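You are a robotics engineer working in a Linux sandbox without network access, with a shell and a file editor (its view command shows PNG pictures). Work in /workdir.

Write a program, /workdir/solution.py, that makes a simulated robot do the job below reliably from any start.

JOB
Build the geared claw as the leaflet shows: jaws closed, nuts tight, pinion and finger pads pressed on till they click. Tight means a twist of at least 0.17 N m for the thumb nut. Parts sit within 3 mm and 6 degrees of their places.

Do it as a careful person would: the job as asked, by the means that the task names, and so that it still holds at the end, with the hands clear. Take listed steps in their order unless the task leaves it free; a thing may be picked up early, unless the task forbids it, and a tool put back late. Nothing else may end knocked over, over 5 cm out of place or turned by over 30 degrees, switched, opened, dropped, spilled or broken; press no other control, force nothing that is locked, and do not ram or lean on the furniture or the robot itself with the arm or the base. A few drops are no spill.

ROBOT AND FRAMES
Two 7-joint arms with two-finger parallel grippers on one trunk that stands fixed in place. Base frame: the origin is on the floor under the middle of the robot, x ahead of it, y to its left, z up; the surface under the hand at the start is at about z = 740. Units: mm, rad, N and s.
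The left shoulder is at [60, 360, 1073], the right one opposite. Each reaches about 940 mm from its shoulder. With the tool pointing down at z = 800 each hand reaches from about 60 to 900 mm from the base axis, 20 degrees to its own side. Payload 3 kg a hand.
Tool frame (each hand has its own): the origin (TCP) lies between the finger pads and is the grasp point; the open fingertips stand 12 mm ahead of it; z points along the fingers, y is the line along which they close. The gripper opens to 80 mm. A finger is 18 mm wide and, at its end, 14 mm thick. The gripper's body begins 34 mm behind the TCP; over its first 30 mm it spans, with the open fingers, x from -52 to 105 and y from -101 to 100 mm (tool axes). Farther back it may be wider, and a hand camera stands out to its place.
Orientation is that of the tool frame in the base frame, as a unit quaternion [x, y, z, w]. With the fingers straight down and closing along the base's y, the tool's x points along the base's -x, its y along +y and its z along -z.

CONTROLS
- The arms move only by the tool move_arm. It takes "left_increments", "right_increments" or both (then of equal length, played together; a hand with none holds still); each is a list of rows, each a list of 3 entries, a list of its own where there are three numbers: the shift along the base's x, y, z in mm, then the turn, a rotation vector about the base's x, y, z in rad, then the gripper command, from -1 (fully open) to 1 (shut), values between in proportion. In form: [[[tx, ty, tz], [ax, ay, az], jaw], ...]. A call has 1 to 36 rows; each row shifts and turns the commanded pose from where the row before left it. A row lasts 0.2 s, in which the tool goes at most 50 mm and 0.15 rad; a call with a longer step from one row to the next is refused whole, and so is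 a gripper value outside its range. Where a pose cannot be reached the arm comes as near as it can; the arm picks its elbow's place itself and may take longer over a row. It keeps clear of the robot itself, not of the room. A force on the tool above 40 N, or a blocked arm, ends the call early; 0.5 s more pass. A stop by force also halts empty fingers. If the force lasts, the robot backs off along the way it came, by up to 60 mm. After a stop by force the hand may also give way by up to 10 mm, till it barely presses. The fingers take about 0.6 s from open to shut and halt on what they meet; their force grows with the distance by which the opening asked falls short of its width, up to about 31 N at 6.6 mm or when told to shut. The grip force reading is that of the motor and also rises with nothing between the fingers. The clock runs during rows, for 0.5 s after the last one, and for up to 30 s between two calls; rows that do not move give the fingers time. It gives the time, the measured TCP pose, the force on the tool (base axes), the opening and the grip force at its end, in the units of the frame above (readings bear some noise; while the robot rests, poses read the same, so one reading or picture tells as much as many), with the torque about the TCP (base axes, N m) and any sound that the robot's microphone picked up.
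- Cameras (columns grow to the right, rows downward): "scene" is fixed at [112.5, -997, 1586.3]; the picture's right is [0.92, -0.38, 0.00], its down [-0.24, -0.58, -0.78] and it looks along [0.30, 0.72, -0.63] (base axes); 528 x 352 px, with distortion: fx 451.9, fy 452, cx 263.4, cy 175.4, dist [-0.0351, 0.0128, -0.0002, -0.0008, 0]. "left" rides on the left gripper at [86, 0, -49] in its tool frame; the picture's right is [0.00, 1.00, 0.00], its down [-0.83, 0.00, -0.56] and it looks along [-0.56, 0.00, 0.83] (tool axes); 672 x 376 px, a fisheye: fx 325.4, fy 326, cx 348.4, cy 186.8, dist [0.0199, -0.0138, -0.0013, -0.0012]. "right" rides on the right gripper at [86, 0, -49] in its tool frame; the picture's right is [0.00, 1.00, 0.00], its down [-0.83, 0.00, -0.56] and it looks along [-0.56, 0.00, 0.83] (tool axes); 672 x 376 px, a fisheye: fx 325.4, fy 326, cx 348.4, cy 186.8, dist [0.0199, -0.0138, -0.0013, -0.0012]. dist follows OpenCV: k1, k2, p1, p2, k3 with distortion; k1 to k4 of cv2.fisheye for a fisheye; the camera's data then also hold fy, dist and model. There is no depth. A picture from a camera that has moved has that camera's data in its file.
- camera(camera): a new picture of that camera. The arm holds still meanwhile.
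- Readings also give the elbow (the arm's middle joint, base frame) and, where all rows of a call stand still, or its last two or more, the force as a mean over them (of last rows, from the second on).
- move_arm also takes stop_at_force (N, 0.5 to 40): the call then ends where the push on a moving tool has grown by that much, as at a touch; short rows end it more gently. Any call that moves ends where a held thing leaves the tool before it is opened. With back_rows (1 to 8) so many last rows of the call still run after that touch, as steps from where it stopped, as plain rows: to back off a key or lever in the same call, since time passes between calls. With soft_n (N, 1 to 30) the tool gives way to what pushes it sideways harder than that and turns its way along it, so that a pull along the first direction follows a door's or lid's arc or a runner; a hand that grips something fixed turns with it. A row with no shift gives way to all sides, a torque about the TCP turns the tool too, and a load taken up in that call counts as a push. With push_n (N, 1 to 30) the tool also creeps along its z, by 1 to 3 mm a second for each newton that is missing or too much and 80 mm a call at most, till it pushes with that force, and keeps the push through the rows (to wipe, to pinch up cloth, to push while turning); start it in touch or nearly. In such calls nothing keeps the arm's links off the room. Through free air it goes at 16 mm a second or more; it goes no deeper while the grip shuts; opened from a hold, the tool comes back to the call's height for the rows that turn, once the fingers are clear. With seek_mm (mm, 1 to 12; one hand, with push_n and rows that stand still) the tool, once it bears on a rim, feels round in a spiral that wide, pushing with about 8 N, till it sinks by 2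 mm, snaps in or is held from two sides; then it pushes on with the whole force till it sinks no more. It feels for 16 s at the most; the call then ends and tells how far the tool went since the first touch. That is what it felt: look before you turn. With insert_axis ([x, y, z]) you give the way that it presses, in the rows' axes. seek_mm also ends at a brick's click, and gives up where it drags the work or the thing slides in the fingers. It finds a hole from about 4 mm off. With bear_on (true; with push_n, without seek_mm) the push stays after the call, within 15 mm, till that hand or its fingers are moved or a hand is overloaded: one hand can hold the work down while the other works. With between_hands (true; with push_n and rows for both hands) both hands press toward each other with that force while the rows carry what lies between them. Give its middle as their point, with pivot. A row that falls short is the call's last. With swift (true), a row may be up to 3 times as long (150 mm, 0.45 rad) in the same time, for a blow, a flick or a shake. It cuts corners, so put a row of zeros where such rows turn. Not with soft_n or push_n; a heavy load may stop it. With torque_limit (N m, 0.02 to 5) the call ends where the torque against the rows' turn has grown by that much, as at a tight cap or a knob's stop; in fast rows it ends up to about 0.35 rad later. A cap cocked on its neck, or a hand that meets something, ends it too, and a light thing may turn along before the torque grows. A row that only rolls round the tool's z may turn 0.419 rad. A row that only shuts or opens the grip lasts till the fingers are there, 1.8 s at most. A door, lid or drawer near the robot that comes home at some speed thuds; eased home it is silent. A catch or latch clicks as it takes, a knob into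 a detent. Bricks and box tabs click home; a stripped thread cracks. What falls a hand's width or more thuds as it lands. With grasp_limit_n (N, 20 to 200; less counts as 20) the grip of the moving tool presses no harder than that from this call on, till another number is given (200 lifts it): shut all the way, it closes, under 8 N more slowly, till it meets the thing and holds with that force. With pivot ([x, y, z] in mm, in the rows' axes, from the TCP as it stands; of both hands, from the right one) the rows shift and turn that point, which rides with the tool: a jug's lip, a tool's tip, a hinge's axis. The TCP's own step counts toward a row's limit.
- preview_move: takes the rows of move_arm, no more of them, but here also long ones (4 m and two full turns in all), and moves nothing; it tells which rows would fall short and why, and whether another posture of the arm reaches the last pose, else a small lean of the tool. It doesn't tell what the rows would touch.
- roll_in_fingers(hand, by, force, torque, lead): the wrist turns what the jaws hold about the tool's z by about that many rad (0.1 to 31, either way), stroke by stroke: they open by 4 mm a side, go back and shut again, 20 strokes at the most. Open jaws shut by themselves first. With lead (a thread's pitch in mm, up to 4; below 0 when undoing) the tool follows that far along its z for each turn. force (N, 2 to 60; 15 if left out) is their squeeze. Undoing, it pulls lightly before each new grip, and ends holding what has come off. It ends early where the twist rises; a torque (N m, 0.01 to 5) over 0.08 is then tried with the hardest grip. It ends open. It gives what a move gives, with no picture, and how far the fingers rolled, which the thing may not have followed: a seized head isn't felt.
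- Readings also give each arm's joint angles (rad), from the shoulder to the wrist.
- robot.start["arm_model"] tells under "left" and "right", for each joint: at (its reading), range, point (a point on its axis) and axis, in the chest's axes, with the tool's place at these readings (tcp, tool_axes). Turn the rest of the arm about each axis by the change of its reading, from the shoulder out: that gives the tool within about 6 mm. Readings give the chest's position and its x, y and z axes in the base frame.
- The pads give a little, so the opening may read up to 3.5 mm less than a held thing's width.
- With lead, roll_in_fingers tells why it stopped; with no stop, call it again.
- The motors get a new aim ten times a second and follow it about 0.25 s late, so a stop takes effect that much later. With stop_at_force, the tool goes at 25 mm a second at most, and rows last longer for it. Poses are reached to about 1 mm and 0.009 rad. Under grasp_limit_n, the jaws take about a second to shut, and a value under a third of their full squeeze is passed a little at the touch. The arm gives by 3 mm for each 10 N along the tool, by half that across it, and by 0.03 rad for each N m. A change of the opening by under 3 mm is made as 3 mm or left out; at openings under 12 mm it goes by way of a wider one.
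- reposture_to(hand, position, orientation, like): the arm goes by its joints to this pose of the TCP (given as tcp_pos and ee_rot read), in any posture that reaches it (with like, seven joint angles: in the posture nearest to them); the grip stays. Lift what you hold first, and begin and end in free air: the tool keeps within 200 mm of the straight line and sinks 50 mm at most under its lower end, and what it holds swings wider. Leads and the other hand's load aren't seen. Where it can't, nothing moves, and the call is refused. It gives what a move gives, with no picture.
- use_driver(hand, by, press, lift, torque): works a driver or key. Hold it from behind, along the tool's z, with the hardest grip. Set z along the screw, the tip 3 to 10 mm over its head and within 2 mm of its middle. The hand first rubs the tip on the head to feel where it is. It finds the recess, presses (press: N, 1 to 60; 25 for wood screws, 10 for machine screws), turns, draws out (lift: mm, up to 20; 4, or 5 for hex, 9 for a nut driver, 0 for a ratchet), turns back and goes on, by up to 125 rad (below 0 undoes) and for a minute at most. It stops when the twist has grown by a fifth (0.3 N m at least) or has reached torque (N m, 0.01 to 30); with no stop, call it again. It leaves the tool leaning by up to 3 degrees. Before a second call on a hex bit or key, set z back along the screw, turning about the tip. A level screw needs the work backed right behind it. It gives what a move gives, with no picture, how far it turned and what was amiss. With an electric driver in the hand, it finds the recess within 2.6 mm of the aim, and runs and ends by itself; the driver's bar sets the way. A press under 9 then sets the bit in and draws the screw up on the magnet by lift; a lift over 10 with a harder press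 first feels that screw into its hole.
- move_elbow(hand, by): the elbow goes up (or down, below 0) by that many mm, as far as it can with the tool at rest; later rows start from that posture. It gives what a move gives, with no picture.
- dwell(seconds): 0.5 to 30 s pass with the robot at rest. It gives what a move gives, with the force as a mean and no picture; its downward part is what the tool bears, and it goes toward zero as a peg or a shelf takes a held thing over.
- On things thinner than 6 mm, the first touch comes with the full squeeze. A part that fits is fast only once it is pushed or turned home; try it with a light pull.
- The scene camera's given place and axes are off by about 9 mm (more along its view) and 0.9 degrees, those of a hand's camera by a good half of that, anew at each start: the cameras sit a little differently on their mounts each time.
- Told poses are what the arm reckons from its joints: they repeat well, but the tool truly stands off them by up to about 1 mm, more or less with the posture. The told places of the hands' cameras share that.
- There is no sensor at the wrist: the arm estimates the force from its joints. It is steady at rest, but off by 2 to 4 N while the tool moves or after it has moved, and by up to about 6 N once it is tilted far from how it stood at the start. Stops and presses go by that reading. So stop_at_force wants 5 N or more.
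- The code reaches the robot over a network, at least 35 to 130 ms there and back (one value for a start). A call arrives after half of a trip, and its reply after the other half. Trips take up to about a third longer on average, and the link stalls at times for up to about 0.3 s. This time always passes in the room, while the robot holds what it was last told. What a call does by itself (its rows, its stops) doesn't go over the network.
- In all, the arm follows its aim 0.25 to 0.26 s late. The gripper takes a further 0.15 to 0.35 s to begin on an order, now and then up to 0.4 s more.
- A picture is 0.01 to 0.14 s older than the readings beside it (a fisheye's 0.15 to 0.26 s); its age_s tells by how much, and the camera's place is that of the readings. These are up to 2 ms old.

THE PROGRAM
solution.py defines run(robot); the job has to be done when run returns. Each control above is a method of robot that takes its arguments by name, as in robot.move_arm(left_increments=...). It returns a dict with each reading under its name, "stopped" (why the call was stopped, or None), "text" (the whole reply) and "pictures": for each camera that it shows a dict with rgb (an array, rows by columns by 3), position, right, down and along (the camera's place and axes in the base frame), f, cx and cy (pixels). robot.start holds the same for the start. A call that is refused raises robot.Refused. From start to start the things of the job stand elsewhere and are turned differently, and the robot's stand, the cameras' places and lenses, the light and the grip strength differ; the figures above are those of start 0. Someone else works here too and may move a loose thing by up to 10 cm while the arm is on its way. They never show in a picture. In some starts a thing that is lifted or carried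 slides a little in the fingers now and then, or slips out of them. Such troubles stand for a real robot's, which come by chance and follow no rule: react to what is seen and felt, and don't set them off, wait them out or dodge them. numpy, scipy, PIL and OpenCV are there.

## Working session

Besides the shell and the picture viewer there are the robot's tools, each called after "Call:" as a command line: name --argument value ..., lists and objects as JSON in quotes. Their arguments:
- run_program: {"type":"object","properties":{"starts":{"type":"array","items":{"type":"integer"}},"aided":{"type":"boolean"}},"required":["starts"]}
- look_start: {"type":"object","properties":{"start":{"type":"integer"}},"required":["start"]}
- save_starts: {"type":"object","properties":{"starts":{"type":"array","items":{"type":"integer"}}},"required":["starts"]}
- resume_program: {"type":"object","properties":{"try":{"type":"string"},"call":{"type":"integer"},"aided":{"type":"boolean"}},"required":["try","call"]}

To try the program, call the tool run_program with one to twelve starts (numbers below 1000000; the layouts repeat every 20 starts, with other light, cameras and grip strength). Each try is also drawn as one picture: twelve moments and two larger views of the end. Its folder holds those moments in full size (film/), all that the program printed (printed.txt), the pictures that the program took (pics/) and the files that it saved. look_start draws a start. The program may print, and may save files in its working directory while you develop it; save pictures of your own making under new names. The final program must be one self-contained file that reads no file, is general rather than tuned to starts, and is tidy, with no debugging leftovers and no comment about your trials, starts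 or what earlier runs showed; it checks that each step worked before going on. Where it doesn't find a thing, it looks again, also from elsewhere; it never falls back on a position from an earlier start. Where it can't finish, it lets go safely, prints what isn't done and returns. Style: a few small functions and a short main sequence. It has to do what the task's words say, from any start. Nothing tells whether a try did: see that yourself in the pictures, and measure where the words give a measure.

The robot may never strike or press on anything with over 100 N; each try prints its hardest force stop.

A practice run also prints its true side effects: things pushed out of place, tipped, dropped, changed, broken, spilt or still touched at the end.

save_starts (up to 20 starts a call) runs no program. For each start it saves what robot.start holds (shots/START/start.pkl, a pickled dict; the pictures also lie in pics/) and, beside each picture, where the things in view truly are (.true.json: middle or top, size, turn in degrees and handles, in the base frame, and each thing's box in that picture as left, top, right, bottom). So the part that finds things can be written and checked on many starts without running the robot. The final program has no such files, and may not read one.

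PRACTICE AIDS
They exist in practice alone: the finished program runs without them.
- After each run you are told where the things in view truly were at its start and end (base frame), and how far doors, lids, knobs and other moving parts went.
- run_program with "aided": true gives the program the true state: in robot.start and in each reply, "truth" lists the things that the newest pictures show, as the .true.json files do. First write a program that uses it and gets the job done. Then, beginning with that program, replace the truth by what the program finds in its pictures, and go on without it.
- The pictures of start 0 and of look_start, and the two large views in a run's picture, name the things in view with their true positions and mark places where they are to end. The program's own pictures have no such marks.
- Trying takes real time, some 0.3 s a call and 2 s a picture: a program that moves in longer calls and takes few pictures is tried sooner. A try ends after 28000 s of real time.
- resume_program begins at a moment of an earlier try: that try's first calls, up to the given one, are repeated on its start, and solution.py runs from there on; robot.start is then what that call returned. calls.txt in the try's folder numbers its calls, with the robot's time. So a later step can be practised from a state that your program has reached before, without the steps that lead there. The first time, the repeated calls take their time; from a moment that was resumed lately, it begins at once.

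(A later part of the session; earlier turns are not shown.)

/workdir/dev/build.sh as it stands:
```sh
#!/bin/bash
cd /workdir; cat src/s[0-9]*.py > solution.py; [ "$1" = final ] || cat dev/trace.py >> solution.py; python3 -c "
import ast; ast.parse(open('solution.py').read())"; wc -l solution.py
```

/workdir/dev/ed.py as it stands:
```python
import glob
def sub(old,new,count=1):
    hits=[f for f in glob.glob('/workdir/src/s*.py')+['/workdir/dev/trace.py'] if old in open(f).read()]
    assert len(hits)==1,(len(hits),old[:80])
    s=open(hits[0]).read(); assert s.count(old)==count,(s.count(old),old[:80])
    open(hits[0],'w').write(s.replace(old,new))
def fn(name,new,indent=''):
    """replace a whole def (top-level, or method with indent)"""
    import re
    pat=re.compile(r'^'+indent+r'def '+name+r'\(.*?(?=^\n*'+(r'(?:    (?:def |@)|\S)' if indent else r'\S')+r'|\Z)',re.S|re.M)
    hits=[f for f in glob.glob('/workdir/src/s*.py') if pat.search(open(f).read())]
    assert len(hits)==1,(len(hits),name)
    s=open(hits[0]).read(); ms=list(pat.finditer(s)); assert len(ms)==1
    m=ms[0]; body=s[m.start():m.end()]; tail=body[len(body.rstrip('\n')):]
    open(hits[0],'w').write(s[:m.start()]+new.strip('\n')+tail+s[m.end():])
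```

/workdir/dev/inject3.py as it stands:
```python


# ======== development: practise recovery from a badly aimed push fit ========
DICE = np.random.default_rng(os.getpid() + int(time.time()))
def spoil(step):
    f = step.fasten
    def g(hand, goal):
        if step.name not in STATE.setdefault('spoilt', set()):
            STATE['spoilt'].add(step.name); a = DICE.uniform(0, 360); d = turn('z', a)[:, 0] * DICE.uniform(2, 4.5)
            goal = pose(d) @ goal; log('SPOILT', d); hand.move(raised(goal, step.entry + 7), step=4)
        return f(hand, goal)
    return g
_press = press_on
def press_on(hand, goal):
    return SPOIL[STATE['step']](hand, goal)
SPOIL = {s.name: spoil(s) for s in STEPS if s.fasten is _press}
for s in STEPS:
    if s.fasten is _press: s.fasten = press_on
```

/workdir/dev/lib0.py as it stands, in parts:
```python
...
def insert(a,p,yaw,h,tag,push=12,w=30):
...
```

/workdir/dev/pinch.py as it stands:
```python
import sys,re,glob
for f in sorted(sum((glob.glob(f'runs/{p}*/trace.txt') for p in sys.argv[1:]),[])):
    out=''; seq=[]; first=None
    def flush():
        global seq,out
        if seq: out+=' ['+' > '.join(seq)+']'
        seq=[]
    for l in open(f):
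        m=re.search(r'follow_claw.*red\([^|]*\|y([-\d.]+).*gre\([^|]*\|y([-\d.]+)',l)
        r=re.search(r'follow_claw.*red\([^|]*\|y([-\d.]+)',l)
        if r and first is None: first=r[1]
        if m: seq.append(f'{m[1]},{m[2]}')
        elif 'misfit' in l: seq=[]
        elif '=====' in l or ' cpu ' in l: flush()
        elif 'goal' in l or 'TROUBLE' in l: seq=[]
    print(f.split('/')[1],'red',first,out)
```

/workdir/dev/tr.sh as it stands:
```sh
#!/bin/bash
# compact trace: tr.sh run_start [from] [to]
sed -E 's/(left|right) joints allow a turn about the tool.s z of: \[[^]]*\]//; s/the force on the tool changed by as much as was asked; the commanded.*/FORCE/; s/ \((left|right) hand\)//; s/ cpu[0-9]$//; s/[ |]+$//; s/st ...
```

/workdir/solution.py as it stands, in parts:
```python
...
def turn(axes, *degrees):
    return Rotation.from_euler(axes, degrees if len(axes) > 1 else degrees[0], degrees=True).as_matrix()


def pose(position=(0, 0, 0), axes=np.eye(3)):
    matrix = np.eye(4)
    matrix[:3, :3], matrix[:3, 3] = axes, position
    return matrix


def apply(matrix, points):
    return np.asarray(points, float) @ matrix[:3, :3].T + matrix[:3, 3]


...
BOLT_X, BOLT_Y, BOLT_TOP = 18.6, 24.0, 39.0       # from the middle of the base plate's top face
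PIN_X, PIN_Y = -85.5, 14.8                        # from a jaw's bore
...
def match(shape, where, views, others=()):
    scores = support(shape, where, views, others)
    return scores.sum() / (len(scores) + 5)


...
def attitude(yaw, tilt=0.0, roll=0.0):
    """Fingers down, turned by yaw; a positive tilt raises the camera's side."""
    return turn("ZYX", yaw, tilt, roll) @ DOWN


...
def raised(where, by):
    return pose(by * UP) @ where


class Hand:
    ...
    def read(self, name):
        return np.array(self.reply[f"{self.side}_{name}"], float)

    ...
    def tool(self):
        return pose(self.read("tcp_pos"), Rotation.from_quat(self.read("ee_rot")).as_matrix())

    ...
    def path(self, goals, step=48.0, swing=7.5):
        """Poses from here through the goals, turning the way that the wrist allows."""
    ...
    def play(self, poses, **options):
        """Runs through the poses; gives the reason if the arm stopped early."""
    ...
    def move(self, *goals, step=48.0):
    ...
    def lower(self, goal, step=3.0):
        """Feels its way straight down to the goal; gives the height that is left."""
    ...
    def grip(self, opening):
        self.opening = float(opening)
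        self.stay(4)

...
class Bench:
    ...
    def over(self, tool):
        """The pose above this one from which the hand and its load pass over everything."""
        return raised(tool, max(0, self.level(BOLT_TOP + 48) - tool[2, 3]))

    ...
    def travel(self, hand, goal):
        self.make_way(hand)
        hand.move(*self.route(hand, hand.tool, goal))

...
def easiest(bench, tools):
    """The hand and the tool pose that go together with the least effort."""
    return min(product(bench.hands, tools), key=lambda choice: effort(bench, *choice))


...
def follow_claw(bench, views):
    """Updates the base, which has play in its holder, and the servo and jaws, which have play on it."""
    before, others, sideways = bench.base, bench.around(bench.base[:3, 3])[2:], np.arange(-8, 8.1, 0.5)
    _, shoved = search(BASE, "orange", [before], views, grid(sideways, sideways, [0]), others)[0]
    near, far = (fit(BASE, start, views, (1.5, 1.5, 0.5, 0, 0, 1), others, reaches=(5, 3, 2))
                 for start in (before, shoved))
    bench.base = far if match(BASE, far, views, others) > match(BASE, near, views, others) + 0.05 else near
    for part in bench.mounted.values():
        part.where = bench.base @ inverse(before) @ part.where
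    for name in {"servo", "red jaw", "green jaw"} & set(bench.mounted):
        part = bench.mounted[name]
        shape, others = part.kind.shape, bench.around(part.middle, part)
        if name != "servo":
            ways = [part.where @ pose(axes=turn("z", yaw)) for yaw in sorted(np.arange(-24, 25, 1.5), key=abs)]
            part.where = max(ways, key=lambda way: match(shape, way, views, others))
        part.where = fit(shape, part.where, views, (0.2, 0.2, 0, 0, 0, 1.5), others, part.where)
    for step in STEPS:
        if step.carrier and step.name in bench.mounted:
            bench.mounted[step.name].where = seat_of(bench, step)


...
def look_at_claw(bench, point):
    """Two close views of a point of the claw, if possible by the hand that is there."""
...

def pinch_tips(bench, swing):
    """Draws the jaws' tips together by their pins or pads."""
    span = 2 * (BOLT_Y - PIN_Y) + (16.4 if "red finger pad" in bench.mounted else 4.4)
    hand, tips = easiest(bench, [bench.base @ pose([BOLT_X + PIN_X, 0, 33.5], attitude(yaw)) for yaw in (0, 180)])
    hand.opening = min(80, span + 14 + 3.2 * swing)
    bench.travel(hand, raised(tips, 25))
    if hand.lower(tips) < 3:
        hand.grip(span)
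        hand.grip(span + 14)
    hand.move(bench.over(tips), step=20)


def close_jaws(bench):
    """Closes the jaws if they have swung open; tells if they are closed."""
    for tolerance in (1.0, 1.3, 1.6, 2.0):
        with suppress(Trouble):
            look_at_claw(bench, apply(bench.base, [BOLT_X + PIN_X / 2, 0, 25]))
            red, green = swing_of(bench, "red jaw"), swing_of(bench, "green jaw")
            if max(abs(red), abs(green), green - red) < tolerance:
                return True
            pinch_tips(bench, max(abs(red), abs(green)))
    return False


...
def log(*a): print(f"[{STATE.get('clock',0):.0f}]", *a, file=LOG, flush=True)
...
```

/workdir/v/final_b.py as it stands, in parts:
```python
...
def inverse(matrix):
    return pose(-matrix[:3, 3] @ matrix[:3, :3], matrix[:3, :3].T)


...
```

```bash
cd /workdir && cat > /tmp/e.py <<'E'
import sys; sys.path.insert(0,'/workdir/dev')
from ed import *
sub('''            ways = [part.where @ pose(axes=turn("z", yaw)) for yaw in sorted(np.arange(-24, 25, 1.5), key=abs)]
            part.where = max(ways, key=lambda way: match(shape, way, views, others))
''','''            ways = [(abs(yaw), part.where @ pose(axes=turn("z", yaw))) for yaw in np.arange(-45, 46, 1.5)]
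            _, part.where = max(ways, key=lambda way: match(shape, way[1], views, others) - way[0] / 1000)
''')
sub('''def pinch_tips(bench, swing):''','''def tip_pose(bench, x, y):
    """The hand and pose that put the fingertips, closing across the jaws, at the height of their pins."""
    return easiest(bench, [bench.base @ pose([x, y, 33.5], attitude(yaw)) for yaw in (0, 180)])


def push_jaw(bench):
    """Pushes the red jaw nearly shut from outside; the gears take the green one along."""
    x, y, _ = apply(inverse(bench.base) @ bench.mounted["red jaw"].where, [PIN_X, -PIN_Y, 0])
    hand, tips = tip_pose(bench, (x + BOLT_X + PIN_X) / 2, y + 30)
    hand.opening = 0.0
    bench.travel(hand, raised(tips, 25))
    if hand.lower(tips) < 3:
        end = pose(bench.base[:3, 1] * (BOLT_Y - PIN_Y - y - 3)) @ tips
        hand.play(hand.path([end], 4), stop_at_force=15)
    hand.move(bench.over(hand.tool), step=20)


def pinch_tips(bench, swing):''')
sub('''    hand, tips = easiest(bench, [bench.base @ pose([BOLT_X + PIN_X, 0, 33.5], attitude(yaw)) for yaw in (0, 180)])
    hand.opening = min(80, span + 14 + 3.2 * swing)
''','''    hand, tips = tip_pose(bench, BOLT_X + PIN_X, 0)
    hand.opening = span + 14 + 3.2 * swing
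''')
sub('''    for tolerance in (1.0, 1.3, 1.6, 2.0):''','''    for tolerance in (1.0, 1.3, 1.6, 2.0, 2.0):''')
sub('''            if max(abs(red), abs(green), green - red) < tolerance:
                return True
            pinch_tips(bench, max(abs(red), abs(green)))
''','''            swing = max(abs(red), abs(green))
            if max(swing, green - red) < tolerance:
                return True
            if swing > 9.5:
                push_jaw(bench)
            else:
                pinch_tips(bench, swing)
''')
E
python3 /tmp/e.py
cat > dev/inject4.py <<'E'


# ======== development: practise closing jaws that stand wide open ========
_close = close_jaws
def close_jaws(bench):
    STATE['closings'] = STATE.get('closings', 0) + 1
    if STATE['closings'] >= 2 or DICE.random() < 0.5:
        look_at_claw(bench, apply(bench.base, [BOLT_X + PIN_X / 2, 0, 25]))
        red = bench.mounted['red jaw'].where; wide = DICE.uniform(12, 40); width = 17 if 'red finger pad' in bench.mounted else 4.8
        hand, tips = easiest(bench, [red @ pose([PIN_X, -PIN_Y, 23.5], attitude(yaw)) for yaw in (90, -90)])
        hand.opening = width + 9; bench.travel(hand, raised(tips, 25)); hand.lower(tips); hand.grip(width + 0.5)
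        hand.move(*[red @ pose(axes=turn('z', -a)) @ inverse(red) @ tips for a in np.linspace(0, wide, 9)[1:]], step=5)
        hand.grip(width + 9); hand.move(bench.over(hand.tool)); log('OPENED', wide)
    return _close(bench)
E
dev/build.sh; cat dev/inject3.py dev/inject4.py >> solution.py
```

```text
1695 solution.py
```

Call:
run_program --starts '[184,185,186,187]'

```text
start 184: the program ran to its end; ended at 1740 s after 526 calls; force stops 0; side effects: none; picture: runs/034_start184/film.png
truly, at the start (base frame, mm): micro servo middle [584.0, -42.0, 770.0], turned 92.0 degrees; bridge plate middle [355.0, -240.0, 765.0], turned -90.0 degrees; red jaw middle [496.0, 170.0, 771.0], turned -90.0 degrees; nylon spacer middle [598.0, 168.0, 759.0], turned -162.0 degrees; green jaw middle [496.0, -210.0, 771.0], turned -90.0 degrees; nylon spacer middle [390.0, 173.0, 759.0], turned -134.0 degrees; white pinion middle [334.0, 13.0, 764.0], turned -147.0 degrees; thumb nut middle [397.0, -192.0, 760.0], turned 3.0 degrees; finger pad middle [507.0, 81.0, 761.0], turned -49.0 degrees; thumb nut middle [246.0, 166.0, 746.0], turned 131.0 degrees; finger pad middle [402.0, 120.0, 761.0], turned 29.0 degrees; claw base middle [470.0, -20.0, 786.0], turned -90.0 degrees; claw project board middle [440.0, -20.0, 751.0], turned -90.0 degrees; orange t-shirt middle [912.0, 401.0, 1085.0], its own corners (two of the hem, then the upper outer ends) [[885.0, 443.0, 1051.0], [922.0, 404.0, 1051.0], [888.0, 292.0, 1051.0], [878.0, 370.0, 1051.0]], the middle of its top edge [897.0, 379.0, 1120.0], 16% lying open; geared claw leaflet middle [767.0, -52.0, 873.0], turned -96.0 degrees; purple t-shirt middle [918.0, -350.0, 1085.0], its own corners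 (two of the hem, then the upper outer ends) [[969.0, -361.0, 1052.0], [963.0, -324.0, 1051.0], [891.0, -291.0, 1051.0], [924.0, -462.0, 1057.0]], the middle of its top edge [869.0, -363.0, 1051.0], 17% lying open
truly, at the end (base frame, mm): micro servo middle [532.0, -1.0, 778.0], turned -90.0 degrees; bridge plate middle [489.0, -21.0, 801.0], turned -89.0 degrees; red jaw middle [455.0, 3.0, 798.0], turned -89.0 degrees; green jaw middle [455.0, -44.0, 798.0], turned -91.0 degrees; white pinion middle [334.0, 13.0, 764.0], turned -147.0 degrees; thumb nut middle [489.0, 4.0, 811.0], turned 44.0 degrees; finger pad middle [507.0, 81.0, 761.0], turned -49.0 degrees; finger pad middle [402.0, 120.0, 761.0], turned 29.0 degrees
left spacer: the spacer has moved
right thumb nut: the fingers met something beside the thumb nut
right thumb nut: it has slipped out of the fingers
right thumb nut: the part was not found
right thumb nut: the part was not found
right thumb nut: the part was not found
right thumb nut: the part was not found
right thumb nut: the part was not found
right thumb nut: the thumb nut is not where it was
Not finished: the right thumb nut could not be fitted. Not fitted: right thumb nut, pinion, red finger pad, green finger pad.

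start 185: the program ran to its end; ended at 1516 s after 422 calls; force stops 0; side effects: none; picture: runs/034_start185/film.png
truly, at the start (base frame, mm): micro servo middle [740.0, 90.0, 770.0], turned -90.0 degrees; bridge plate middle [555.0, -240.0, 765.0], turned -90.0 degrees; red jaw middle [696.0, 170.0, 771.0], turned -90.0 degrees; nylon spacer middle [457.0, 19.0, 745.0], turned -56.0 degrees; green jaw middle [696.0, -210.0, 771.0], turned -90.0 degrees; nylon spacer middle [457.0, -46.0, 745.0], turned -96.0 degrees; white pinion middle [699.0, -121.0, 764.0], turned 128.0 degrees; thumb nut middle [482.0, -107.0, 760.0], turned -48.0 degrees; finger pad middle [777.0, -6.0, 761.0], turned 80.0 degrees; thumb nut middle [502.0, -163.0, 760.0], turned 69.0 degrees; finger pad middle [703.0, 95.0, 761.0], turned 71.0 degrees; claw base middle [670.0, -20.0, 786.0], turned -90.0 degrees; claw project board middle [640.0, -20.0, 751.0], turned -90.0 degrees
truly, at the end (base frame, mm): bridge plate middle [689.0, -19.0, 801.0], turned -90.0 degrees; red jaw middle [655.0, 5.0, 798.0], turned -90.0 degrees; green jaw middle [655.0, -42.0, 798.0], turned -91.0 degrees; nylon spacer middle [690.0, -43.0, 783.0], turned -66.0 degrees; white pinion middle [731.0, 5.0, 798.0], turned -118.0 degrees; thumb nut middle [689.0, 5.0, 811.0], turned -74.0 degrees; finger pad middle [603.0, -27.0, 805.0], turned 7.0 degrees; thumb nut middle [689.0, -43.0, 811.0], turned 44.0 degrees; finger pad middle [603.0, -10.0, 805.0], turned 101.0 degrees
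red finger pad: it does not go on
The claw is built.

start 186: the program ran to its end; ended at 1625 s after 485 calls; force stops 0; side effects: none; picture: runs/034_start186/film.png
truly, at the start (base frame, mm): micro servo middle [580.0, -164.0, 770.0], turned 73.0 degrees; bridge plate middle [355.0, -340.0, 765.0], turned -90.0 degrees; red jaw middle [496.0, 70.0, 771.0], turned -90.0 degrees; nylon spacer middle [576.0, 130.0, 759.0], turned -168.0 degrees; green jaw middle [496.0, -310.0, 771.0], turned -90.0 degrees; nylon spacer middle [405.0, 165.0, 759.0], turned 0.0 degrees; white pinion middle [334.0, -183.0, 764.0], turned 153.0 degrees; thumb nut middle [268.0, -66.0, 746.0], turned 159.0 degrees; finger pad middle [444.0, -15.0, 761.0], turned -5.0 degrees; thumb nut middle [425.0, -246.0, 760.0], turned -103.0 degrees; finger pad middle [536.0, -5.0, 761.0], turned -73.0 degrees; claw base middle [470.0, -120.0, 786.0], turned -90.0 degrees; claw project board middle [440.0, -120.0, 751.0], turned -90.0 degrees; geared claw leaflet middle [762.0, -167.0, 873.0], turned -92.0 degrees
truly, at the end (base frame, mm): bridge plate middle [488.0, -119.0, 801.0], turned -90.0 degrees; red jaw middle [454.0, -95.0, 798.0], turned -90.0 degrees; green jaw middle [454.0, -143.0, 798.0], turned -89.0 degrees; white pinion middle [531.0, -94.0, 799.0], turned 127.0 degrees; thumb nut middle [488.0, -143.0, 811.0], turned 160.0 degrees; finger pad middle [402.0, -110.0, 805.0], turned 2.0 degrees; thumb nut middle [488.0, -95.0, 811.0], turned -83.0 degrees; finger pad middle [402.0, -129.0, 805.0], turned -84.0 degrees
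green finger pad: it does not go on
The claw is built.

start 187: the program ran to its end; ended at 1428 s after 434 calls; force stops 0; side effects: none; picture: runs/034_start187/film.png
truly, at the start (base frame, mm): micro servo middle [584.0, 46.0, 770.0], turned -26.0 degrees; bridge plate middle [355.0, -290.0, 765.0], turned -90.0 degrees; red jaw middle [496.0, 120.0, 771.0], turned -90.0 degrees; nylon spacer middle [315.0, 101.0, 759.0], turned -82.0 degrees; green jaw middle [496.0, -260.0, 771.0], turned -90.0 degrees; nylon spacer middle [290.0, -59.0, 759.0], turned -28.0 degrees; white pinion middle [540.0, -180.0, 764.0], turned -90.0 degrees; thumb nut middle [347.0, -183.0, 760.0], turned 68.0 degrees; finger pad middle [576.0, -34.0, 761.0], turned -107.0 degrees; thumb nut middle [330.0, 59.0, 760.0], turned -140.0 degrees; finger pad middle [427.0, 28.0, 761.0], turned -162.0 degrees; orange t-shirt middle [912.0, 351.0, 1085.0], its own corners (two of the hem, then the upper outer ends) [[885.0, 393.0, 1051.0], [922.0, 354.0, 1051.0], [888.0, 242.0, 1051.0], [878.0, 320.0, 1051.0]], the middle of its top edge [897.0, 329.0, 1120.0], 16% lying open; purple t-shirt middle [918.0, -400.0, 1085.0], its own corners (two of the hem, then the upper outer ends) [[969.0, -411.0, 1052.0], [963.0, -374.0, 1051.0], [891.0, -341.0, 1051.0], [924.0, -511.0, 1057.0]], the middle of its top edge [870.0, -413.0, 1051.0], 17% lying open; geared claw leaflet middle [774.0, -44.0, 873.0], turned -83.0 degrees; claw base middle [470.0, -70.0, 786.0], turned -90.0 degrees; claw project board middle [440.0, -70.0, 751.0], turned -90.0 degrees
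truly, at the end (base frame, mm): micro servo middle [531.0, -50.0, 778.0], turned -88.0 degrees; bridge plate middle [489.0, -69.0, 801.0], turned -89.0 degrees; red jaw middle [454.0, -45.0, 798.0], turned -89.0 degrees; green jaw middle [454.0, -93.0, 798.0], turned -90.0 degrees; white pinion middle [531.0, -45.0, 798.0], turned -121.0 degrees; thumb nut middle [489.0, -93.0, 811.0], turned 75.0 degrees; finger pad middle [402.0, -79.0, 805.0], turned 128.0 degrees; thumb nut middle [488.0, -45.0, 811.0], turned 162.0 degrees; finger pad middle [402.0, -61.0, 805.0], turned 72.0 degrees
red finger pad: it does not go on
The claw is built.
```

```bash
cd /workdir && W=260 dev/tr.sh 034_start184 | awk '/===== right thumb nut 0/{p=1} p' | cut -c1-260 | head -70; grep -E "snap|pop|OPENED" runs/034_start186/trace.txt | cut -c1-200; python3 dev/pinch.py 034
```

```text
[910] ===== right thumb nut 0 call 282
[957] #291 reposture_to r {} [295.7,215.3,927.4] F [-0.9,0.8,-0.8] w 79.9
[963] examine 4 views (246.8,166.7,753.5|y-0.0,l180.0) q0.64 fill0.64 cpu27
[963] preview right hand would fall short: row 10,11,12,13 (row 10: the arm would meet the other arm; short by 0.0 mm and 0.087 rad; another posture of the arm reaches the last pose
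[963] preview right hand would fall short: row 10,11,12,13 (row 10: the arm would meet the other arm; short by 0.0 mm and 0.087 rad; another posture of the arm reaches the last pose
[963] make_plan right seats=False pick(243.5,166.7,756.7|[ -0. -35. 0.]) e0.80 place(306.4,-91.7,770.9|[120. 49. -0.]) e0.45 grip[ 4. 0. 11.5] lean>96 cpu11
[995] TROUBLE the fingers met something beside the thumb nut
[1001] #304 reposture_to r {} [243.2,167.0,926.5] F [-0.4,-1.6,-1.0] w 79.9
[1048] survey pin(334.3,13.7,754.2|y62.9,l0.0) thu(246.9,166.6,753.2|y-0.0,l180.0) fin(402.1,120.4,753.6|y-0.0,l0.0) fin(507.0,81.3,752.8|y0.0,l0.0) leaflet(670.9,-47.5,739.7|y-5.3,l27.0) cpu25
[1048] ===== right thumb nut 1 call 325
[1114] examine 4 views (246.8,166.8,753.4|y-0.0,l180.0) q0.65 fill0.60 cpu27
[1114] make_plan right seats=False pick(244.0,165.2,756.6|[ 30. -35. 0.]) e0.97 place(306.4,-91.7,770.9|[120. 49. -0.]) e0.45 grip[ 4. 0. 11.5] lean>96 cpu11
[1146] reach_for refit [-0.55 0.07 -0.12]
[1151] pick_up w22.1 held[0.45 0. 6.65]
[1152] #342 r {} [243.1,164.7,927.8] F [-1.6,-1.4,0.9] w 0.0 heard: thud | stopped in row 2: the held thing left the tool; the commanded pose is now the measured one
[1152] TROUBLE it has slipped out of the fingers
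[1154] #343 r {} [243.4,164.6,927.6] F [-1.6,-1.3,0.5] w 0.0 heard: thud,thud
[1159] #346 reposture_to r {} [243.4,164.7,927.7] F [-0.4,-0.1,-0.1] w 79.9
[1207] survey pin(334.3,13.6,754.1|y2.5,l0.0) fin(402.2,120.5,752.8|y0.0,l0.0) fin(507.9,82.1,753.8|y-0.0,l0.0) leaflet(670.9,-47.5,739.7|y-5.3,l27.0) cpu36
[1207] ===== right thumb nut 2 call 367
[1207] TROUBLE the part was not found
[1282] #387 reposture_to l {} [525.8,85.0,935.3] F [-0.3,1.7,-2.1] w 79.9
[1294] survey pin(334.7,13.6,754.1|y2.6,l0.0) fin(402.9,121.2,753.7|y-0.0,l0.0) fin(507.2,81.1,752.8|y0.0,l0.0) leaflet(670.9,-47.5,739.7|y-5.3,l27.0) cpu31
[1294] ===== right thumb nut 3 call 393
[1294] TROUBLE the part was not found
[1377] survey pin(334.4,13.9,754.4|y62.5,l0.0) fin(402.3,120.5,753.7|y-0.0,l0.0) fin(507.0,81.3,752.9|y0.0,l0.0) leaflet(670.9,-47.5,739.7|y-5.3,l27.0) cpu18
[1377] ===== right thumb nut 4 call 417
[1377] TROUBLE the part was not found
[1448] survey pin(334.3,13.5,754.2|y62.6,l0.0) fin(402.1,120.5,753.1|y0.0,l0.0) fin(512.4,75.1,761.7|y-58.2,l86.3) leaflet(670.9,-47.5,739.7|y-5.3,l27.0) cpu30
[1448] ===== right thumb nut 5 call 441
[1448] TROUBLE the part was not found
[1531] survey pin(334.5,13.5,754.3|y2.6,l0.0) fin(402.8,121.1,753.7|y-0.0,l0.0) fin(507.2,81.6,752.5|y0.0,l0.0) leaflet(670.9,-47.5,739.7|y-5.3,l27.0) cpu27
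[1531] ===== right thumb nut 6 call 465
[1531] TROUBLE the part was not found
[1563] #469 reposture_to l {} [317.0,81.9,993.3] F [1.4,0.0,1.8] w 79.9
[1612] survey pin(334.5,13.8,754.2|y62.8,l0.0) fin(402.4,120.4,753.2|y-0.0,l0.0) fin(507.1,81.4,753.0|y-0.0,l0.0) thu(513.6,-489.7,822.1|y173.7,l130.1) leaflet(670.9,-47.5,739.7|y-5.3,l27.0) cpu17
[1612] ===== right thumb nut 7 call 491
[1662] TROUBLE the thumb nut is not where it was
[1716] survey pin(334.5,13.8,754.3|y62.7,l0.0) fin(402.2,120.5,753.0|y-0.0,l0.0) fin(508.1,82.1,753.7|y-0.0,l0.0) leaflet(670.9,-47.5,739.7|y-5.3,l27.0) cpu17
[1716] TROUBLE the right thumb nut could not be fitted
[1740] cpu 536.66087708 maxrss 289
[1032] OPENED 33.99193668072127
[1231]   #344 move_arm l {'push_n': 22, 'seek_mm': 4} [531.1, -93.6, 809.7] F [-1.6, -1.2, 2.3] w 12.8 the left tool went since the first touch: [-3.7, -0.4, -5.5] | heard: snap | stopped in row 3 (le
[1302]   #371 move_arm l {'push_n': 22, 'seek_mm': 4} [401.4, -100.7, 811.5] F [0.2, -2.3, 0.2] w 16.0 the left tool went since the first touch: [-2.9, 0.0, -9.8] | heard: snap | stopped in row 3 (lef
[1515]   #446 move_arm l {'push_n': 16} [402.9, -138.2, 810.5] F [-6.2, 1.5, 16.2] w 16.2 heard: snap
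[1561] OPENED 31.125792576770973
034_start184 red -2.3  [-2.3,2.0 > 1.6,0.1 > 0.5,-1.0]
034_start185 red -2.4  [-2.2,2.5 > 0.3,-0.0] [1.1,0.9 > -1.4,1.0 > 0.5,-0.2] [0.8,1.0 > -6.3,4.8 > -0.1,-0.6]
034_start186 red -2.4  [-2.0,2.2 > 1.3,0.6 > 1.2,0.4] [1.7,0.7 > -30.9,27.2 > -7.4,12.1 > -7.3,11.9 > -7.2,11.8 > -6.9,11.5] [-6.6,5.7 > -15.8,14.9 > -3.7,7.8 > -0.1,0.8]
034_start187 red -2.1  [-2.0,2.2 > -8.2,5.4 > 0.4,-0.0] [0.5,-0.5 > -2.3,0.1 > -0.2,-0.3] [-3.6,3.7 > -4.1,3.8 > 0.2,0.5]
```

View /workdir/runs/034_start184/film.png

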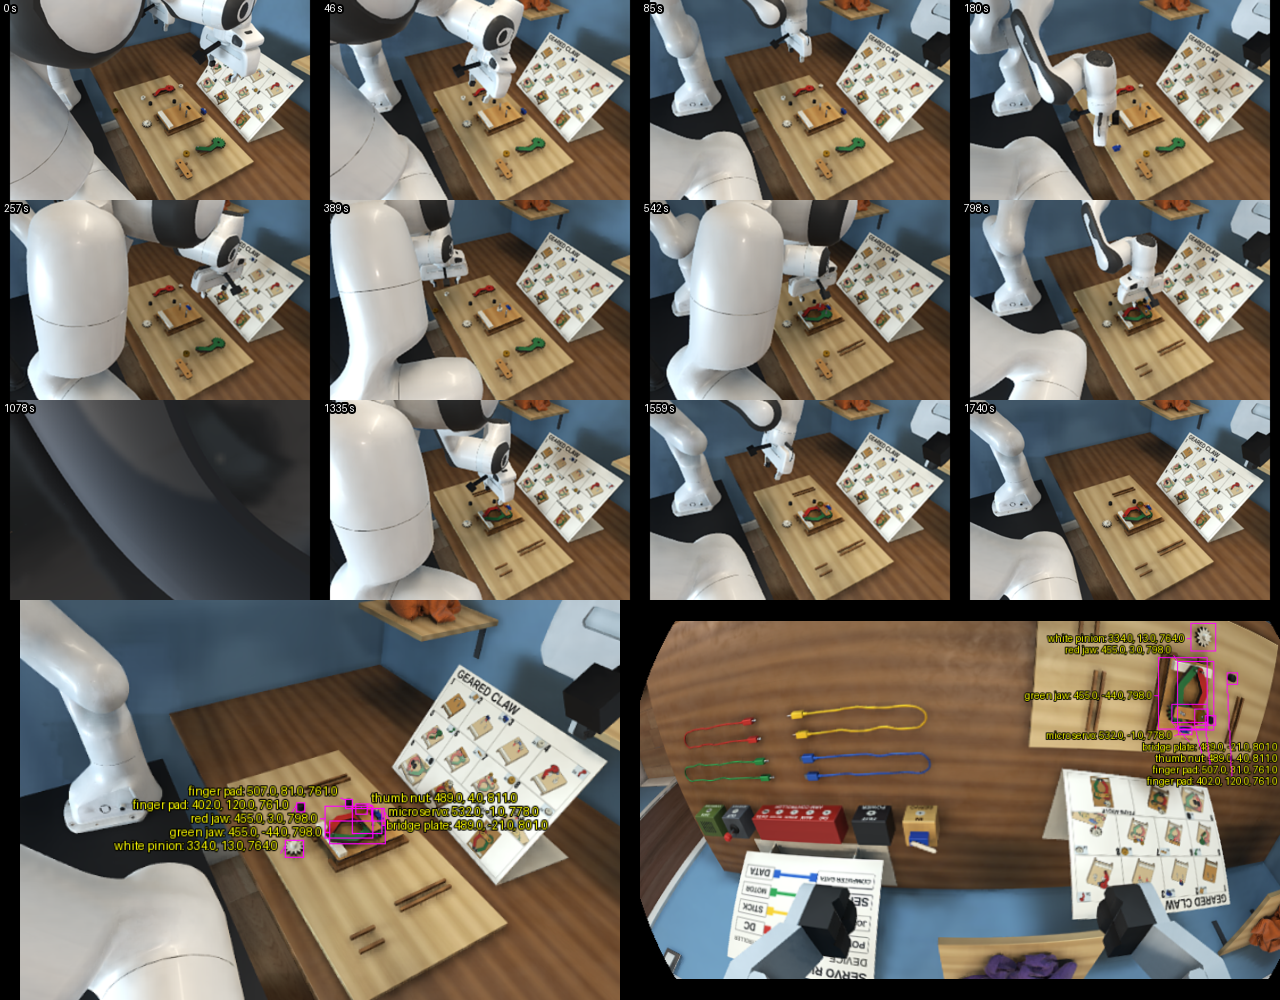

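```bash
cd /workdir && grep -E "^(3(2[5-9]|3[0-9]|4[0-6])|29[0-9]|30[0-4]) " runs/034_start184/joints.txt | cut -c1-200; for f in runs/0[23]*/trace.txt; do grep -A8 -E "examine.*l180" $f | grep -E "make_plan|pick_up|TROUBLE" | head -4 | sed "s|^|${f:5:12} |" | cut -c1-210; done | tail -70
```

```text
290 954.6 move_arm r [295.9, 214.7, 926.5] [0.202, 0.766, 1.131, 1.88, -0.812, 1.049, -2.246] [283.8, -238.1, 1276.9] 79.9 [-0.3, 0.0, -1.5]
291 957.2 reposture_to r [295.7, 215.3, 927.4] [1.14, 0.391, 0.044, 1.923, -0.016, 0.833, -2.737] [138.8, -179.9, 1334.0] 79.9 [-0.9, 0.8, -0.8]
292 962.8 move_arm r [264.8, 101.7, 863.4] [1.395, 0.241, -0.232, 2.381, 0.115, 0.532, -0.764] [106.0, -211.8, 1360.9] 79.9 [1.0, -0.6, -1.2]
297 991.0 move_arm r [243.7, 167.5, 788.6] [2.217, 0.799, -0.84, 2.234, -0.143, 0.302, 1.7] [-50.0, -110.8, 1253.8] 33.2 [-1.4, -0.5, 0.1]
299 992.7 move_arm r [243.9, 166.9, 782.5] [2.213, 0.819, -0.834, 2.229, -0.145, 0.291, 1.702] [-51.8, -107.9, 1247.9] 33.2 [-0.7, -0.6, 0.1]
300 994.9 move_arm r [243.4, 166.6, 758.8] [2.183, 0.873, -0.796, 2.213, -0.126, 0.244, 1.721] [-51.9, -98.0, 1232.1] 33.2 [-1.5, -1.9, 0.2]
301 997.1 move_arm r [243.5, 166.8, 864.6] [2.353, 0.637, -1.002, 2.288, -0.202, 0.407, 1.658] [-48.1, -152.1, 1300.9] 33.2 [-1.0, -1.0, -0.8]
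302 998.3 move_arm l [430.5, 440.5, 1249.8] [0.066, -0.564, -0.201, 2.147, -0.112, 1.552, -0.103] [-39.0, 383.0, 1382.9] 79.9 [0.1, 0.1, 1.1]
303 999.9 move_arm r [243.3, 166.7, 926.3] [2.487, 0.511, -1.155, 2.286, -0.272, 0.538, 1.639] [-39.9, -187.9, 1331.9] 79.9 [-0.6, -0.7, -0.5]
304 1001.4 reposture_to r [243.2, 167.0, 926.5] [2.072, 0.29, -0.74, 2.255, -0.702, 0.648, 1.927] [36.9, -203.1, 1357.9] 79.9 [-0.4, -1.6, -1.0]
326 1077.6 move_arm l [429.6, 440.8, 1249.8] [-0.061, -0.555, -0.112, 2.15, -0.059, 1.548, -0.15] [-36.9, 363.0, 1384.9] 79.9 [1.4, 0.7, -1.4]
327 1083.2 move_arm r [210.7, 202.4, 864.3] [1.716, 0.44, -0.407, 2.094, 0.274, 0.658, -1.227] [63.0, -154.2, 1327.1] 79.9 [-0.2, -1.2, -0.1]
329 1087.8 move_arm r [201.6, 121.5, 865.2] [2.061, 0.307, -0.742, 2.384, 0.394, 0.559, 0.216] [37.0, -198.0, 1355.9] 79.9 [-1.3, -0.1, -1.6]
331 1100.6 move_arm r [293.0, 212.4, 864.3] [1.314, 0.49, -0.134, 1.962, 0.105, 0.693, -2.812] [127.0, -149.0, 1312.9] 79.9 [-0.1, -1.1, 0.2]
333 1114.1 move_arm r [263.8, 105.5, 865.5] [1.747, 0.281, -0.564, 2.367, 0.283, 0.552, -0.874] [76.1, -199.9, 1357.1] 79.9 [0.2, -1.1, -0.3]
336 1142.3 move_arm r [243.4, 164.9, 788.0] [2.145, 0.789, -0.696, 2.367, 0.449, -0.171, 0.703] [-42.1, -105.1, 1251.0] 33.2 [-0.5, -0.6, 1.4]
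338 1144.0 move_arm r [243.9, 165.6, 782.5] [2.145, 0.812, -0.693, 2.356, 0.452, -0.173, 0.709] [-43.9, -102.0, 1245.0] 33.2 [0.0, -0.7, 0.8]
339 1146.0 move_arm r [243.4, 165.0, 759.0] [2.098, 0.864, -0.639, 2.327, 0.456, -0.208, 0.726] [-40.0, -90.0, 1228.1] 33.2 [-0.6, -0.1, 1.8]
340 1147.9 move_arm r [243.4, 165.0, 759.1] [2.098, 0.864, -0.639, 2.327, 0.456, -0.208, 0.726] [-40.0, -91.0, 1228.0] 22.1 [-0.4, -0.1, 2.6]
341 1151.1 move_arm r [243.3, 164.8, 864.3] [2.382, 0.667, -0.956, 2.431, 0.45, -0.021, 0.651] [-62.0, -151.1, 1292.0] 22.1 [-0.5, -0.7, -1.1]
342 1152.3 move_arm r [243.1, 164.7, 927.8] [2.611, 0.6, -1.222, 2.457, 0.412, 0.112, 0.627] [-75.0, -191.2, 1318.2] 0.0 [-1.6, -1.4, 0.9]
343 1153.5 move_arm r [243.4, 164.6, 927.6] [2.611, 0.602, -1.222, 2.457, 0.412, 0.112, 0.628] [-75.0, -191.2, 1318.2] 0.0 [-1.6, -1.3, 0.5]
344 1154.7 move_arm l [429.6, 440.5, 1249.8] [-0.061, -0.555, -0.112, 2.15, -0.058, 1.548, -0.15] [-36.9, 363.0, 1384.9] 79.9 [-0.2, 1.0, -1.0]
345 1156.2 move_arm r [243.3, 164.6, 927.6] [2.613, 0.602, -1.222, 2.457, 0.412, 0.112, 0.628] [-75.0, -191.2, 1318.2] 79.9 [-1.5, -1.2, 0.6]
346 1158.7 reposture_to r [243.4, 164.7, 927.7] [2.276, 0.295, -1.052, 2.405, -0.867, 0.209, 1.595] [29.8, -213.8, 1362.8] 79.9 [-0.4, -0.1, -0.1]
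023_start114 [730] make_plan right seats=False pick(629.0,-169.8,754.1|[15. -0.  0.]) e0.33 place(310.7,-19.5,768.6|[180.  -0.  -0.]) e0.57 grip[ 0.  0. 10.] lean>180 cpu11
023_start114 [754] pick_up w23.8 held[0.37 0.   0.86] cpu0
023_start114 [818] make_plan right seats=False pick(310.1,-17.8,769.9|[150.  55.  -0.]) e0.46 place(314.9,68.2,769.9|[-120.  -29.    0.]) e0.94 grip[-8. -0.  8.] lean>96 cpu8
023_start114 [834] pick_up w23.8 held[-0.22  0.    2.64] cpu0
023_start130 [435] make_plan right seats=False pick(672.0,-161.4,754.2|[ -0. -10.   0.]) e0.43 place(365.4,5.8,769.1|[140. -10.  -0.]) e0.34 grip[-4.  -0.  11.5] lean>180 cpu7
023_start130 [455] pick_up w22.5 held[-5.1  -0.    2.74] cpu0
023_start130 [500] make_plan left seats=False pick(360.6,6.5,770.9|[-120.   50.    0.]) e0.17 place(365.9,18.5,770.4|[-120.  -34.   -0.]) e0.50 grip[-8. -0. 10.] lean>96 cpu6
023_start130 [521] pick_up w23.2 held[-1.56 -0.    4.11] cpu0
028_start150 [710] make_plan right seats=False pick(675.4,-161.9,755.8|[ -0. -15.   0.]) e0.43 place(361.9,7.6,769.6|[120. -15.   0.]) e0.41 grip[-0.   0.  11.5] lean>180 cpu8
028_start150 [731] pick_up w22.2 held[-2.7   0.    2.68] cpu0
028_start150 [794] make_plan right seats=False pick(358.6,11.5,771.0|[135.  50.  -0.]) e0.27 place(369.9,66.7,770.5|[160. -34.   0.]) e0.42 grip[-8.  0. 10.] lean>96 cpu6
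028_start150 [808] pick_up w23.0 held[-1.75  0.    3.76] cpu0
029_start164 [943] make_plan right seats=False pick(243.8,164.2,756.8|[ 30. -35.  -0.]) e0.97 place(361.0,202.9,771.1|[160.  49.   0.]) e0.42 grip[ 4.  -0.  11.5] lean>96 cpu8
029_start164 [967] TROUBLE the fingers met something beside the thumb nut
029_start164 [1075] make_plan right seats=False pick(243.4,164.5,756.7|[ 30. -35.   0.]) e0.97 place(361.0,202.9,771.1|[160.  49.   0.]) e0.42 grip[ 4.  -0.  11.5] lean>96 cpu6
029_start164 [1102] pick_up w23.2 held[0.49 0.   6.38] cpu0
030_start174 [855] make_plan right seats=False pick(628.0,-169.8,754.2|[ 0. -5. -0.]) e0.44 place(310.9,-20.5,768.4|[160.  -5.  -0.]) e0.55 grip[ 0.  0. 10.] lean>180 cpu12
030_start174 [881] pick_up w22.4 held[-0.8   0.    0.78] cpu0
030_start174 [953] make_plan right seats=False pick(308.9,-18.0,771.0|[105.  50.   0.]) e0.05 place(315.2,68.7,770.4|[-120.  -34.   -0.]) e0.94 grip[-8.  0. 10.] lean>96 cpu12
030_start174 [968] pick_up w23.1 held[-1.74  0.    4.43] cpu0
032_start169 [2230] make_plan left seats=False pick(467.2,-50.8,771.7|[-90.  50.   0.]) e0.73 place(315.8,118.4,770.7|[-120.  -34.   -0.]) e0.89 grip[-8.  0. 10.] lean>96 cpu9
032_start169 [2245] pick_up w22.5 held[-1.32  0.    4.37] cpu0
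032_start169 [2315] make_plan left seats=False pick(308.1,104.5,771.4|[-121.   51.   -0.]) e0.50 place(386.7,-110.4,770.0|[  0. -34.  -0.]) e0.69 grip[0. 0. 8.] lean>6 cpu3
034_start184 [963] make_plan right seats=False pick(243.5,166.7,756.7|[ -0. -35.   0.]) e0.80 place(306.4,-91.7,770.9|[120.  49.  -0.]) e0.45 grip[ 4.   0.  11.5] lean>96 cpu11
034_start184 [995] TROUBLE the fingers met something beside the thumb nut
034_start184 [1114] make_plan right seats=False pick(244.0,165.2,756.6|[ 30. -35.   0.]) e0.97 place(306.4,-91.7,770.9|[120.  49.  -0.]) e0.45 grip[ 4.   0.  11.5] lean>96 cpu11
034_start184 [1151] pick_up w22.1 held[0.45 0.   6.65] cpu0
```

```bash
cd /workdir && grep -E "#(300|339|340|341) " runs/034_start184/trace.txt | cut -c1-400; grep -B1 -A12 "^\[943\] make_plan" runs/029_start164/trace.txt | cut -c1-330;  grep -A10 "^\[1075\] make_plan" runs/029_start164/trace.txt | cut -c1-330; grep -h "fingers met" runs/0[23]*/trace.txt | wc -l;  grep  "fingers met" runs/0[23]*/trace.txt | cut -c1-100
```

```text
[995]   #300 move_arm r {'stop_at_force': 7} [243.4, 166.6, 758.8] F [-1.5, -1.9, 0.2] w 33.2 
[1146]   #339 move_arm r {'stop_at_force': 7} [243.4, 165.0, 759.0] F [-0.6, -0.1, 1.8] w 33.2 
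[943] examine 4 views (246.7,165.9,753.6|y0.0,l180.0) q0.67 fill0.61 cpu19
[943] make_plan right seats=False pick(243.8,164.2,756.8|[ 30. -35.  -0.]) e0.97 place(361.0,202.9,771.1|[160.  49.   0.]) e0.42 grip[ 4.  -0.  11.5] lean>96 cpu8
[967]   #288 move_arm r {'stop_at_force': 7} [244.3, 164.7, 759.5] F [-0.2, -0.4, 1.0] w 33.5 
[967] TROUBLE the fingers met something beside the thumb nut
[974]   #292 reposture_to r {} [244.7, 165.3, 926.3] F [-0.5, -0.4, 1.3] w 80.0 
[1020] survey pin(333.1,12.5,754.1|y62.6,l0.0) thu(245.9,165.8,753.7|y0.0,l180.0) fin(505.8,80.4,754.1|y0.0,l0.0) fin(402.6,121.6,754.1|y69.7,l9.4) leaflet(671.7,-48.3,739.9|y-4.5,l27.0) cpu18
[1020] ===== right thumb nut 1 call 313
[1075] examine 4 views (246.3,166.2,753.5|y-0.0,l180.0) q0.68 fill0.61 cpu17
[1075] make_plan right seats=False pick(243.4,164.5,756.7|[ 30. -35.   0.]) e0.97 place(361.0,202.9,771.1|[160.  49.   0.]) e0.42 grip[ 4.  -0.  11.5] lean>96 cpu6
[1098]   #327 move_arm r {'stop_at_force': 7} [243.4, 164.6, 758.7] F [0.8, -1.0, 2.6] w 33.8 
[1098] reach_for refit [-0.09  0.07 -0.26] cpu0
[1102] pick_up w23.2 held[0.49 0.   6.38] cpu0
[1106]   #331 reposture_to r {} [243.2, 164.4, 926.4] F [1.1, -0.8, 1.1] w 23.2 
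[1117]   #333 move_arm r {'stop_at_force': 7} [358.4, 203.8, 772.0] F [2.1, -0.4, 1.0] w 23.2 stopped in row 12 (right hand): the force on the tool changed by as much as was asked; the commanded pose now lies on the row's line, as far along as the tool got
[1075] make_plan right seats=False pick(243.4,164.5,756.7|[ 30. -35.   0.]) e0.97 place(361.0,202.9,771.1|[160.  49.   0.]) e0.42 grip[ 4.  -0.  11.5] lean>96 cpu6
[1098]   #327 move_arm r {'stop_at_force': 7} [243.4, 164.6, 758.7] F [0.8, -1.0, 2.6] w 33.8 
[1098] reach_for refit [-0.09  0.07 -0.26] cpu0
[1102] pick_up w23.2 held[0.49 0.   6.38] cpu0
[1106]   #331 reposture_to r {} [243.2, 164.4, 926.4] F [1.1, -0.8, 1.1] w 23.2 
[1117]   #333 move_arm r {'stop_at_force': 7} [358.4, 203.8, 772.0] F [2.1, -0.4, 1.0] w 23.2 stopped in row 12 (right hand): the force on the tool changed by as much as was asked; the commanded pose now lies on the row's line, as far along as the tool got
[1162] examine 4 views (361.8,204.3,765.2|y160.5,l89.6) q0.55 fill0.82 cpu17
[1162] make_plan left seats=False pick(375.1,199.6,770.9|[-20.  45.  -0.]) e0.36 place(372.7,202.2,770.3|[-140.  -33.    0.]) e0.61 grip[ 0. -0.  8.] lean>12 cpu3
[1182]   #349 move_arm l {'stop_at_force': 7} [375.1, 199.1, 770.8] F [-0.5, -0.5, -1.0] w 33.5 
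[1182] reach_for refit [ 0.02 -0.11 -0.02] cpu0
[1185]   #351 move_arm l {} [374.8, 199.1, 839.4] F [1.6, -1.3, -1.5] w 0.0 stopped in row 8 (left hand): the held thing left the tool; the commanded pose is now the measured one
2
runs/029_start164/trace.txt:[967] TROUBLE the fingers met something beside the thumb nut
runs/034_start184/trace.txt:[995] TROUBLE the fingers met something beside the thumb nut
```

```bash
cd /workdir && cat src/s[1-6]*.py > solution.py && cat >> solution.py <<'E'


def run(robot):
    hand = Hand(robot, "right"); hand.opening = 33.5
    goal = raised(hand.tool, 756.6 - hand.tool[2, 3])
    for k in range(4):
        left = hand.lower(goal, 4.0)
        print(left, hand.reply["text"][-420:].replace("\n", " | "), hand.read("joint angles"))
    print(robot.preview_move(right_increments=[[[0, 0, -3], [0, 0, 0], 0]])["text"])
E
```

```text
(no output)
```

Call:
resume_program --try "034_start184" --call 338

```text
start 184: the program ran to its end; ended at 1149 s after 5 calls; force stops 0; side effects: none; picture: runs/035_start184/film.png
truly, at the start (base frame, mm): micro servo middle [584.0, -42.0, 770.0], turned 92.0 degrees; bridge plate middle [355.0, -240.0, 765.0], turned -90.0 degrees; red jaw middle [496.0, 170.0, 771.0], turned -90.0 degrees; nylon spacer middle [598.0, 168.0, 759.0], turned -162.0 degrees; green jaw middle [496.0, -210.0, 771.0], turned -90.0 degrees; nylon spacer middle [390.0, 173.0, 759.0], turned -134.0 degrees; white pinion middle [334.0, 13.0, 764.0], turned -147.0 degrees; thumb nut middle [397.0, -192.0, 760.0], turned 3.0 degrees; finger pad middle [507.0, 81.0, 761.0], turned -49.0 degrees; thumb nut middle [246.0, 166.0, 746.0], turned 131.0 degrees; finger pad middle [402.0, 120.0,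 761.0], turned 29.0 degrees; claw base middle [470.0, -20.0, 786.0], turned -90.0 degrees; claw project board middle [440.0, -20.0, 751.0], turned -90.0 degrees; orange t-shirt middle [912.0, 401.0, 1085.0], its own corners (two of the hem, then the upper outer ends) [[885.0, 443.0, 1051.0], [922.0, 404.0, 1051.0], [888.0, 292.0, 1051.0], [878.0, 370.0, 1051.0]], the middle of its top edge [897.0, 379.0, 1120.0], 16% lying open; geared claw leaflet middle [767.0, -52.0, 873.0], turned -96.0 degrees; purple t-shirt middle [918.0, -350.0, 1085.0], its own corners (two of the hem, then the upper outer ends) [[969.0, -361.0, 1052.0], [963.0, -324.0, 1051.0], [891.0, -291.0, 1051.0], [924.0, -462.0, 1057.0]], the middle of its top edge [869.0, -363.0, 1051.0], 17% lying open
truly, at the end (base frame, mm): micro servo middle [532.0, -1.0, 778.0], turned -90.0 degrees; bridge plate middle [489.0, -21.0, 801.0], turned -89.0 degrees; red jaw middle [455.0, 3.0, 798.0], turned -89.0 degrees; nylon spacer middle [489.0, 3.0, 783.0], turned 166.0 degrees; green jaw middle [455.0, -44.0, 798.0], turned -91.0 degrees; nylon spacer middle [489.0, -44.0, 783.0], turned -105.0 degrees; white pinion middle [334.0, 13.0, 764.0], turned -147.0 degrees; thumb nut middle [489.0, 4.0, 811.0], turned 44.0 degrees; finger pad middle [507.0, 81.0, 761.0], turned -49.0 degrees; thumb nut middle [246.0, 166.0, 746.0], turned 131.0 degrees; finger pad middle [402.0, 120.0, 761.0], turned 29.0 degrees; claw project board middle [440.0, -20.0, 751.0], turned -90.0 degrees; claw base middle [470.0, -20.0, 786.0], turned -90.0 degrees
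3.199999999999932 _rot: [-0.247, 0.921, 0.076, 0.291] | right_ft_force: [-0.7, -0.4, 1.6] | right_wrist_torque: [0.03, -0.17, 0.1] | right_grip_width: 33.2 | right_grip_force: 0.1 | right_joint angles: [2.096, 0.862, -0.641, 2.325, 0.454, -0.206, 0.726] | right_elbow: [-39.0, -90.1, 1228.1] | right joints allow a turn about the tool's z of: [0.0, 0.0] | chest position: [0.1, 0.1, 1073.0] | chest axes: [[1.0, 0.0, 0.0], [0.0, 1.0, 0.0], [0.0, 0.0, 1.0]] [ 2.096  0.862 -0.641  2.325  0.454 -0.206  0.726]
3.2999999999999545 rot: [-0.247, 0.921, 0.076, 0.291] | right_ft_force: [-0.7, -0.5, 1.7] | right_wrist_torque: [0.01, -0.13, 0.11] | right_grip_width: 33.2 | right_grip_force: 0.0 | right_joint angles: [2.096, 0.862, -0.641, 2.325, 0.454, -0.206, 0.724] | right_elbow: [-39.0, -91.1, 1228.0] | right joints allow a turn about the tool's z of: [0.0, 0.0] | chest position: [0.1, 0.1, 1073.0] | chest axes: [[1.0, 0.0, 0.0], [0.0, 1.0, 0.0], [0.0, 0.0, 1.0]] [ 2.096  0.862 -0.641  2.325  0.454 -0.206  0.724]
3.199999999999932 rot: [-0.247, 0.921, 0.076, 0.291] | right_ft_force: [-0.7, -0.5, 1.7] | right_wrist_torque: [0.03, -0.16, 0.09] | right_grip_width: 33.2 | right_grip_force: 0.2 | right_joint angles: [2.096, 0.862, -0.641, 2.325, 0.454, -0.206, 0.724] | right_elbow: [-39.0, -91.1, 1228.0] | right joints allow a turn about the tool's z of: [0.0, 0.0] | chest position: [0.1, 0.1, 1073.0] | chest axes: [[1.0, 0.0, 0.0], [0.0, 1.0, 0.0], [0.0, 0.0, 1.0]] [ 2.096  0.862 -0.641  2.325  0.454 -0.206  0.724]
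3.2999999999999545 rot: [-0.247, 0.921, 0.076, 0.291] | right_ft_force: [-0.6, -0.5, 1.6] | right_wrist_torque: [0.03, -0.13, 0.09] | right_grip_width: 33.2 | right_grip_force: 0.0 | right_joint angles: [2.096, 0.862, -0.641, 2.325, 0.454, -0.206, 0.724] | right_elbow: [-39.0, -91.1, 1228.0] | right joints allow a turn about the tool's z of: [0.0, 0.0] | chest position: [0.1, 0.1, 1073.0] | chest axes: [[1.0, 0.0, 0.0], [0.0, 1.0, 0.0], [0.0, 0.0, 1.0]] [ 2.096  0.862 -0.641  2.325  0.454 -0.206  0.724]
right hand would fall short: row 1 (row 1: the arm would meet the robot's body; short by 3.0 mm and 0.0 rad; no clear posture reaches the last pose from here; it does with the tool turned by [-0.227, 0.087, -0.105] rad about the base axes)
```

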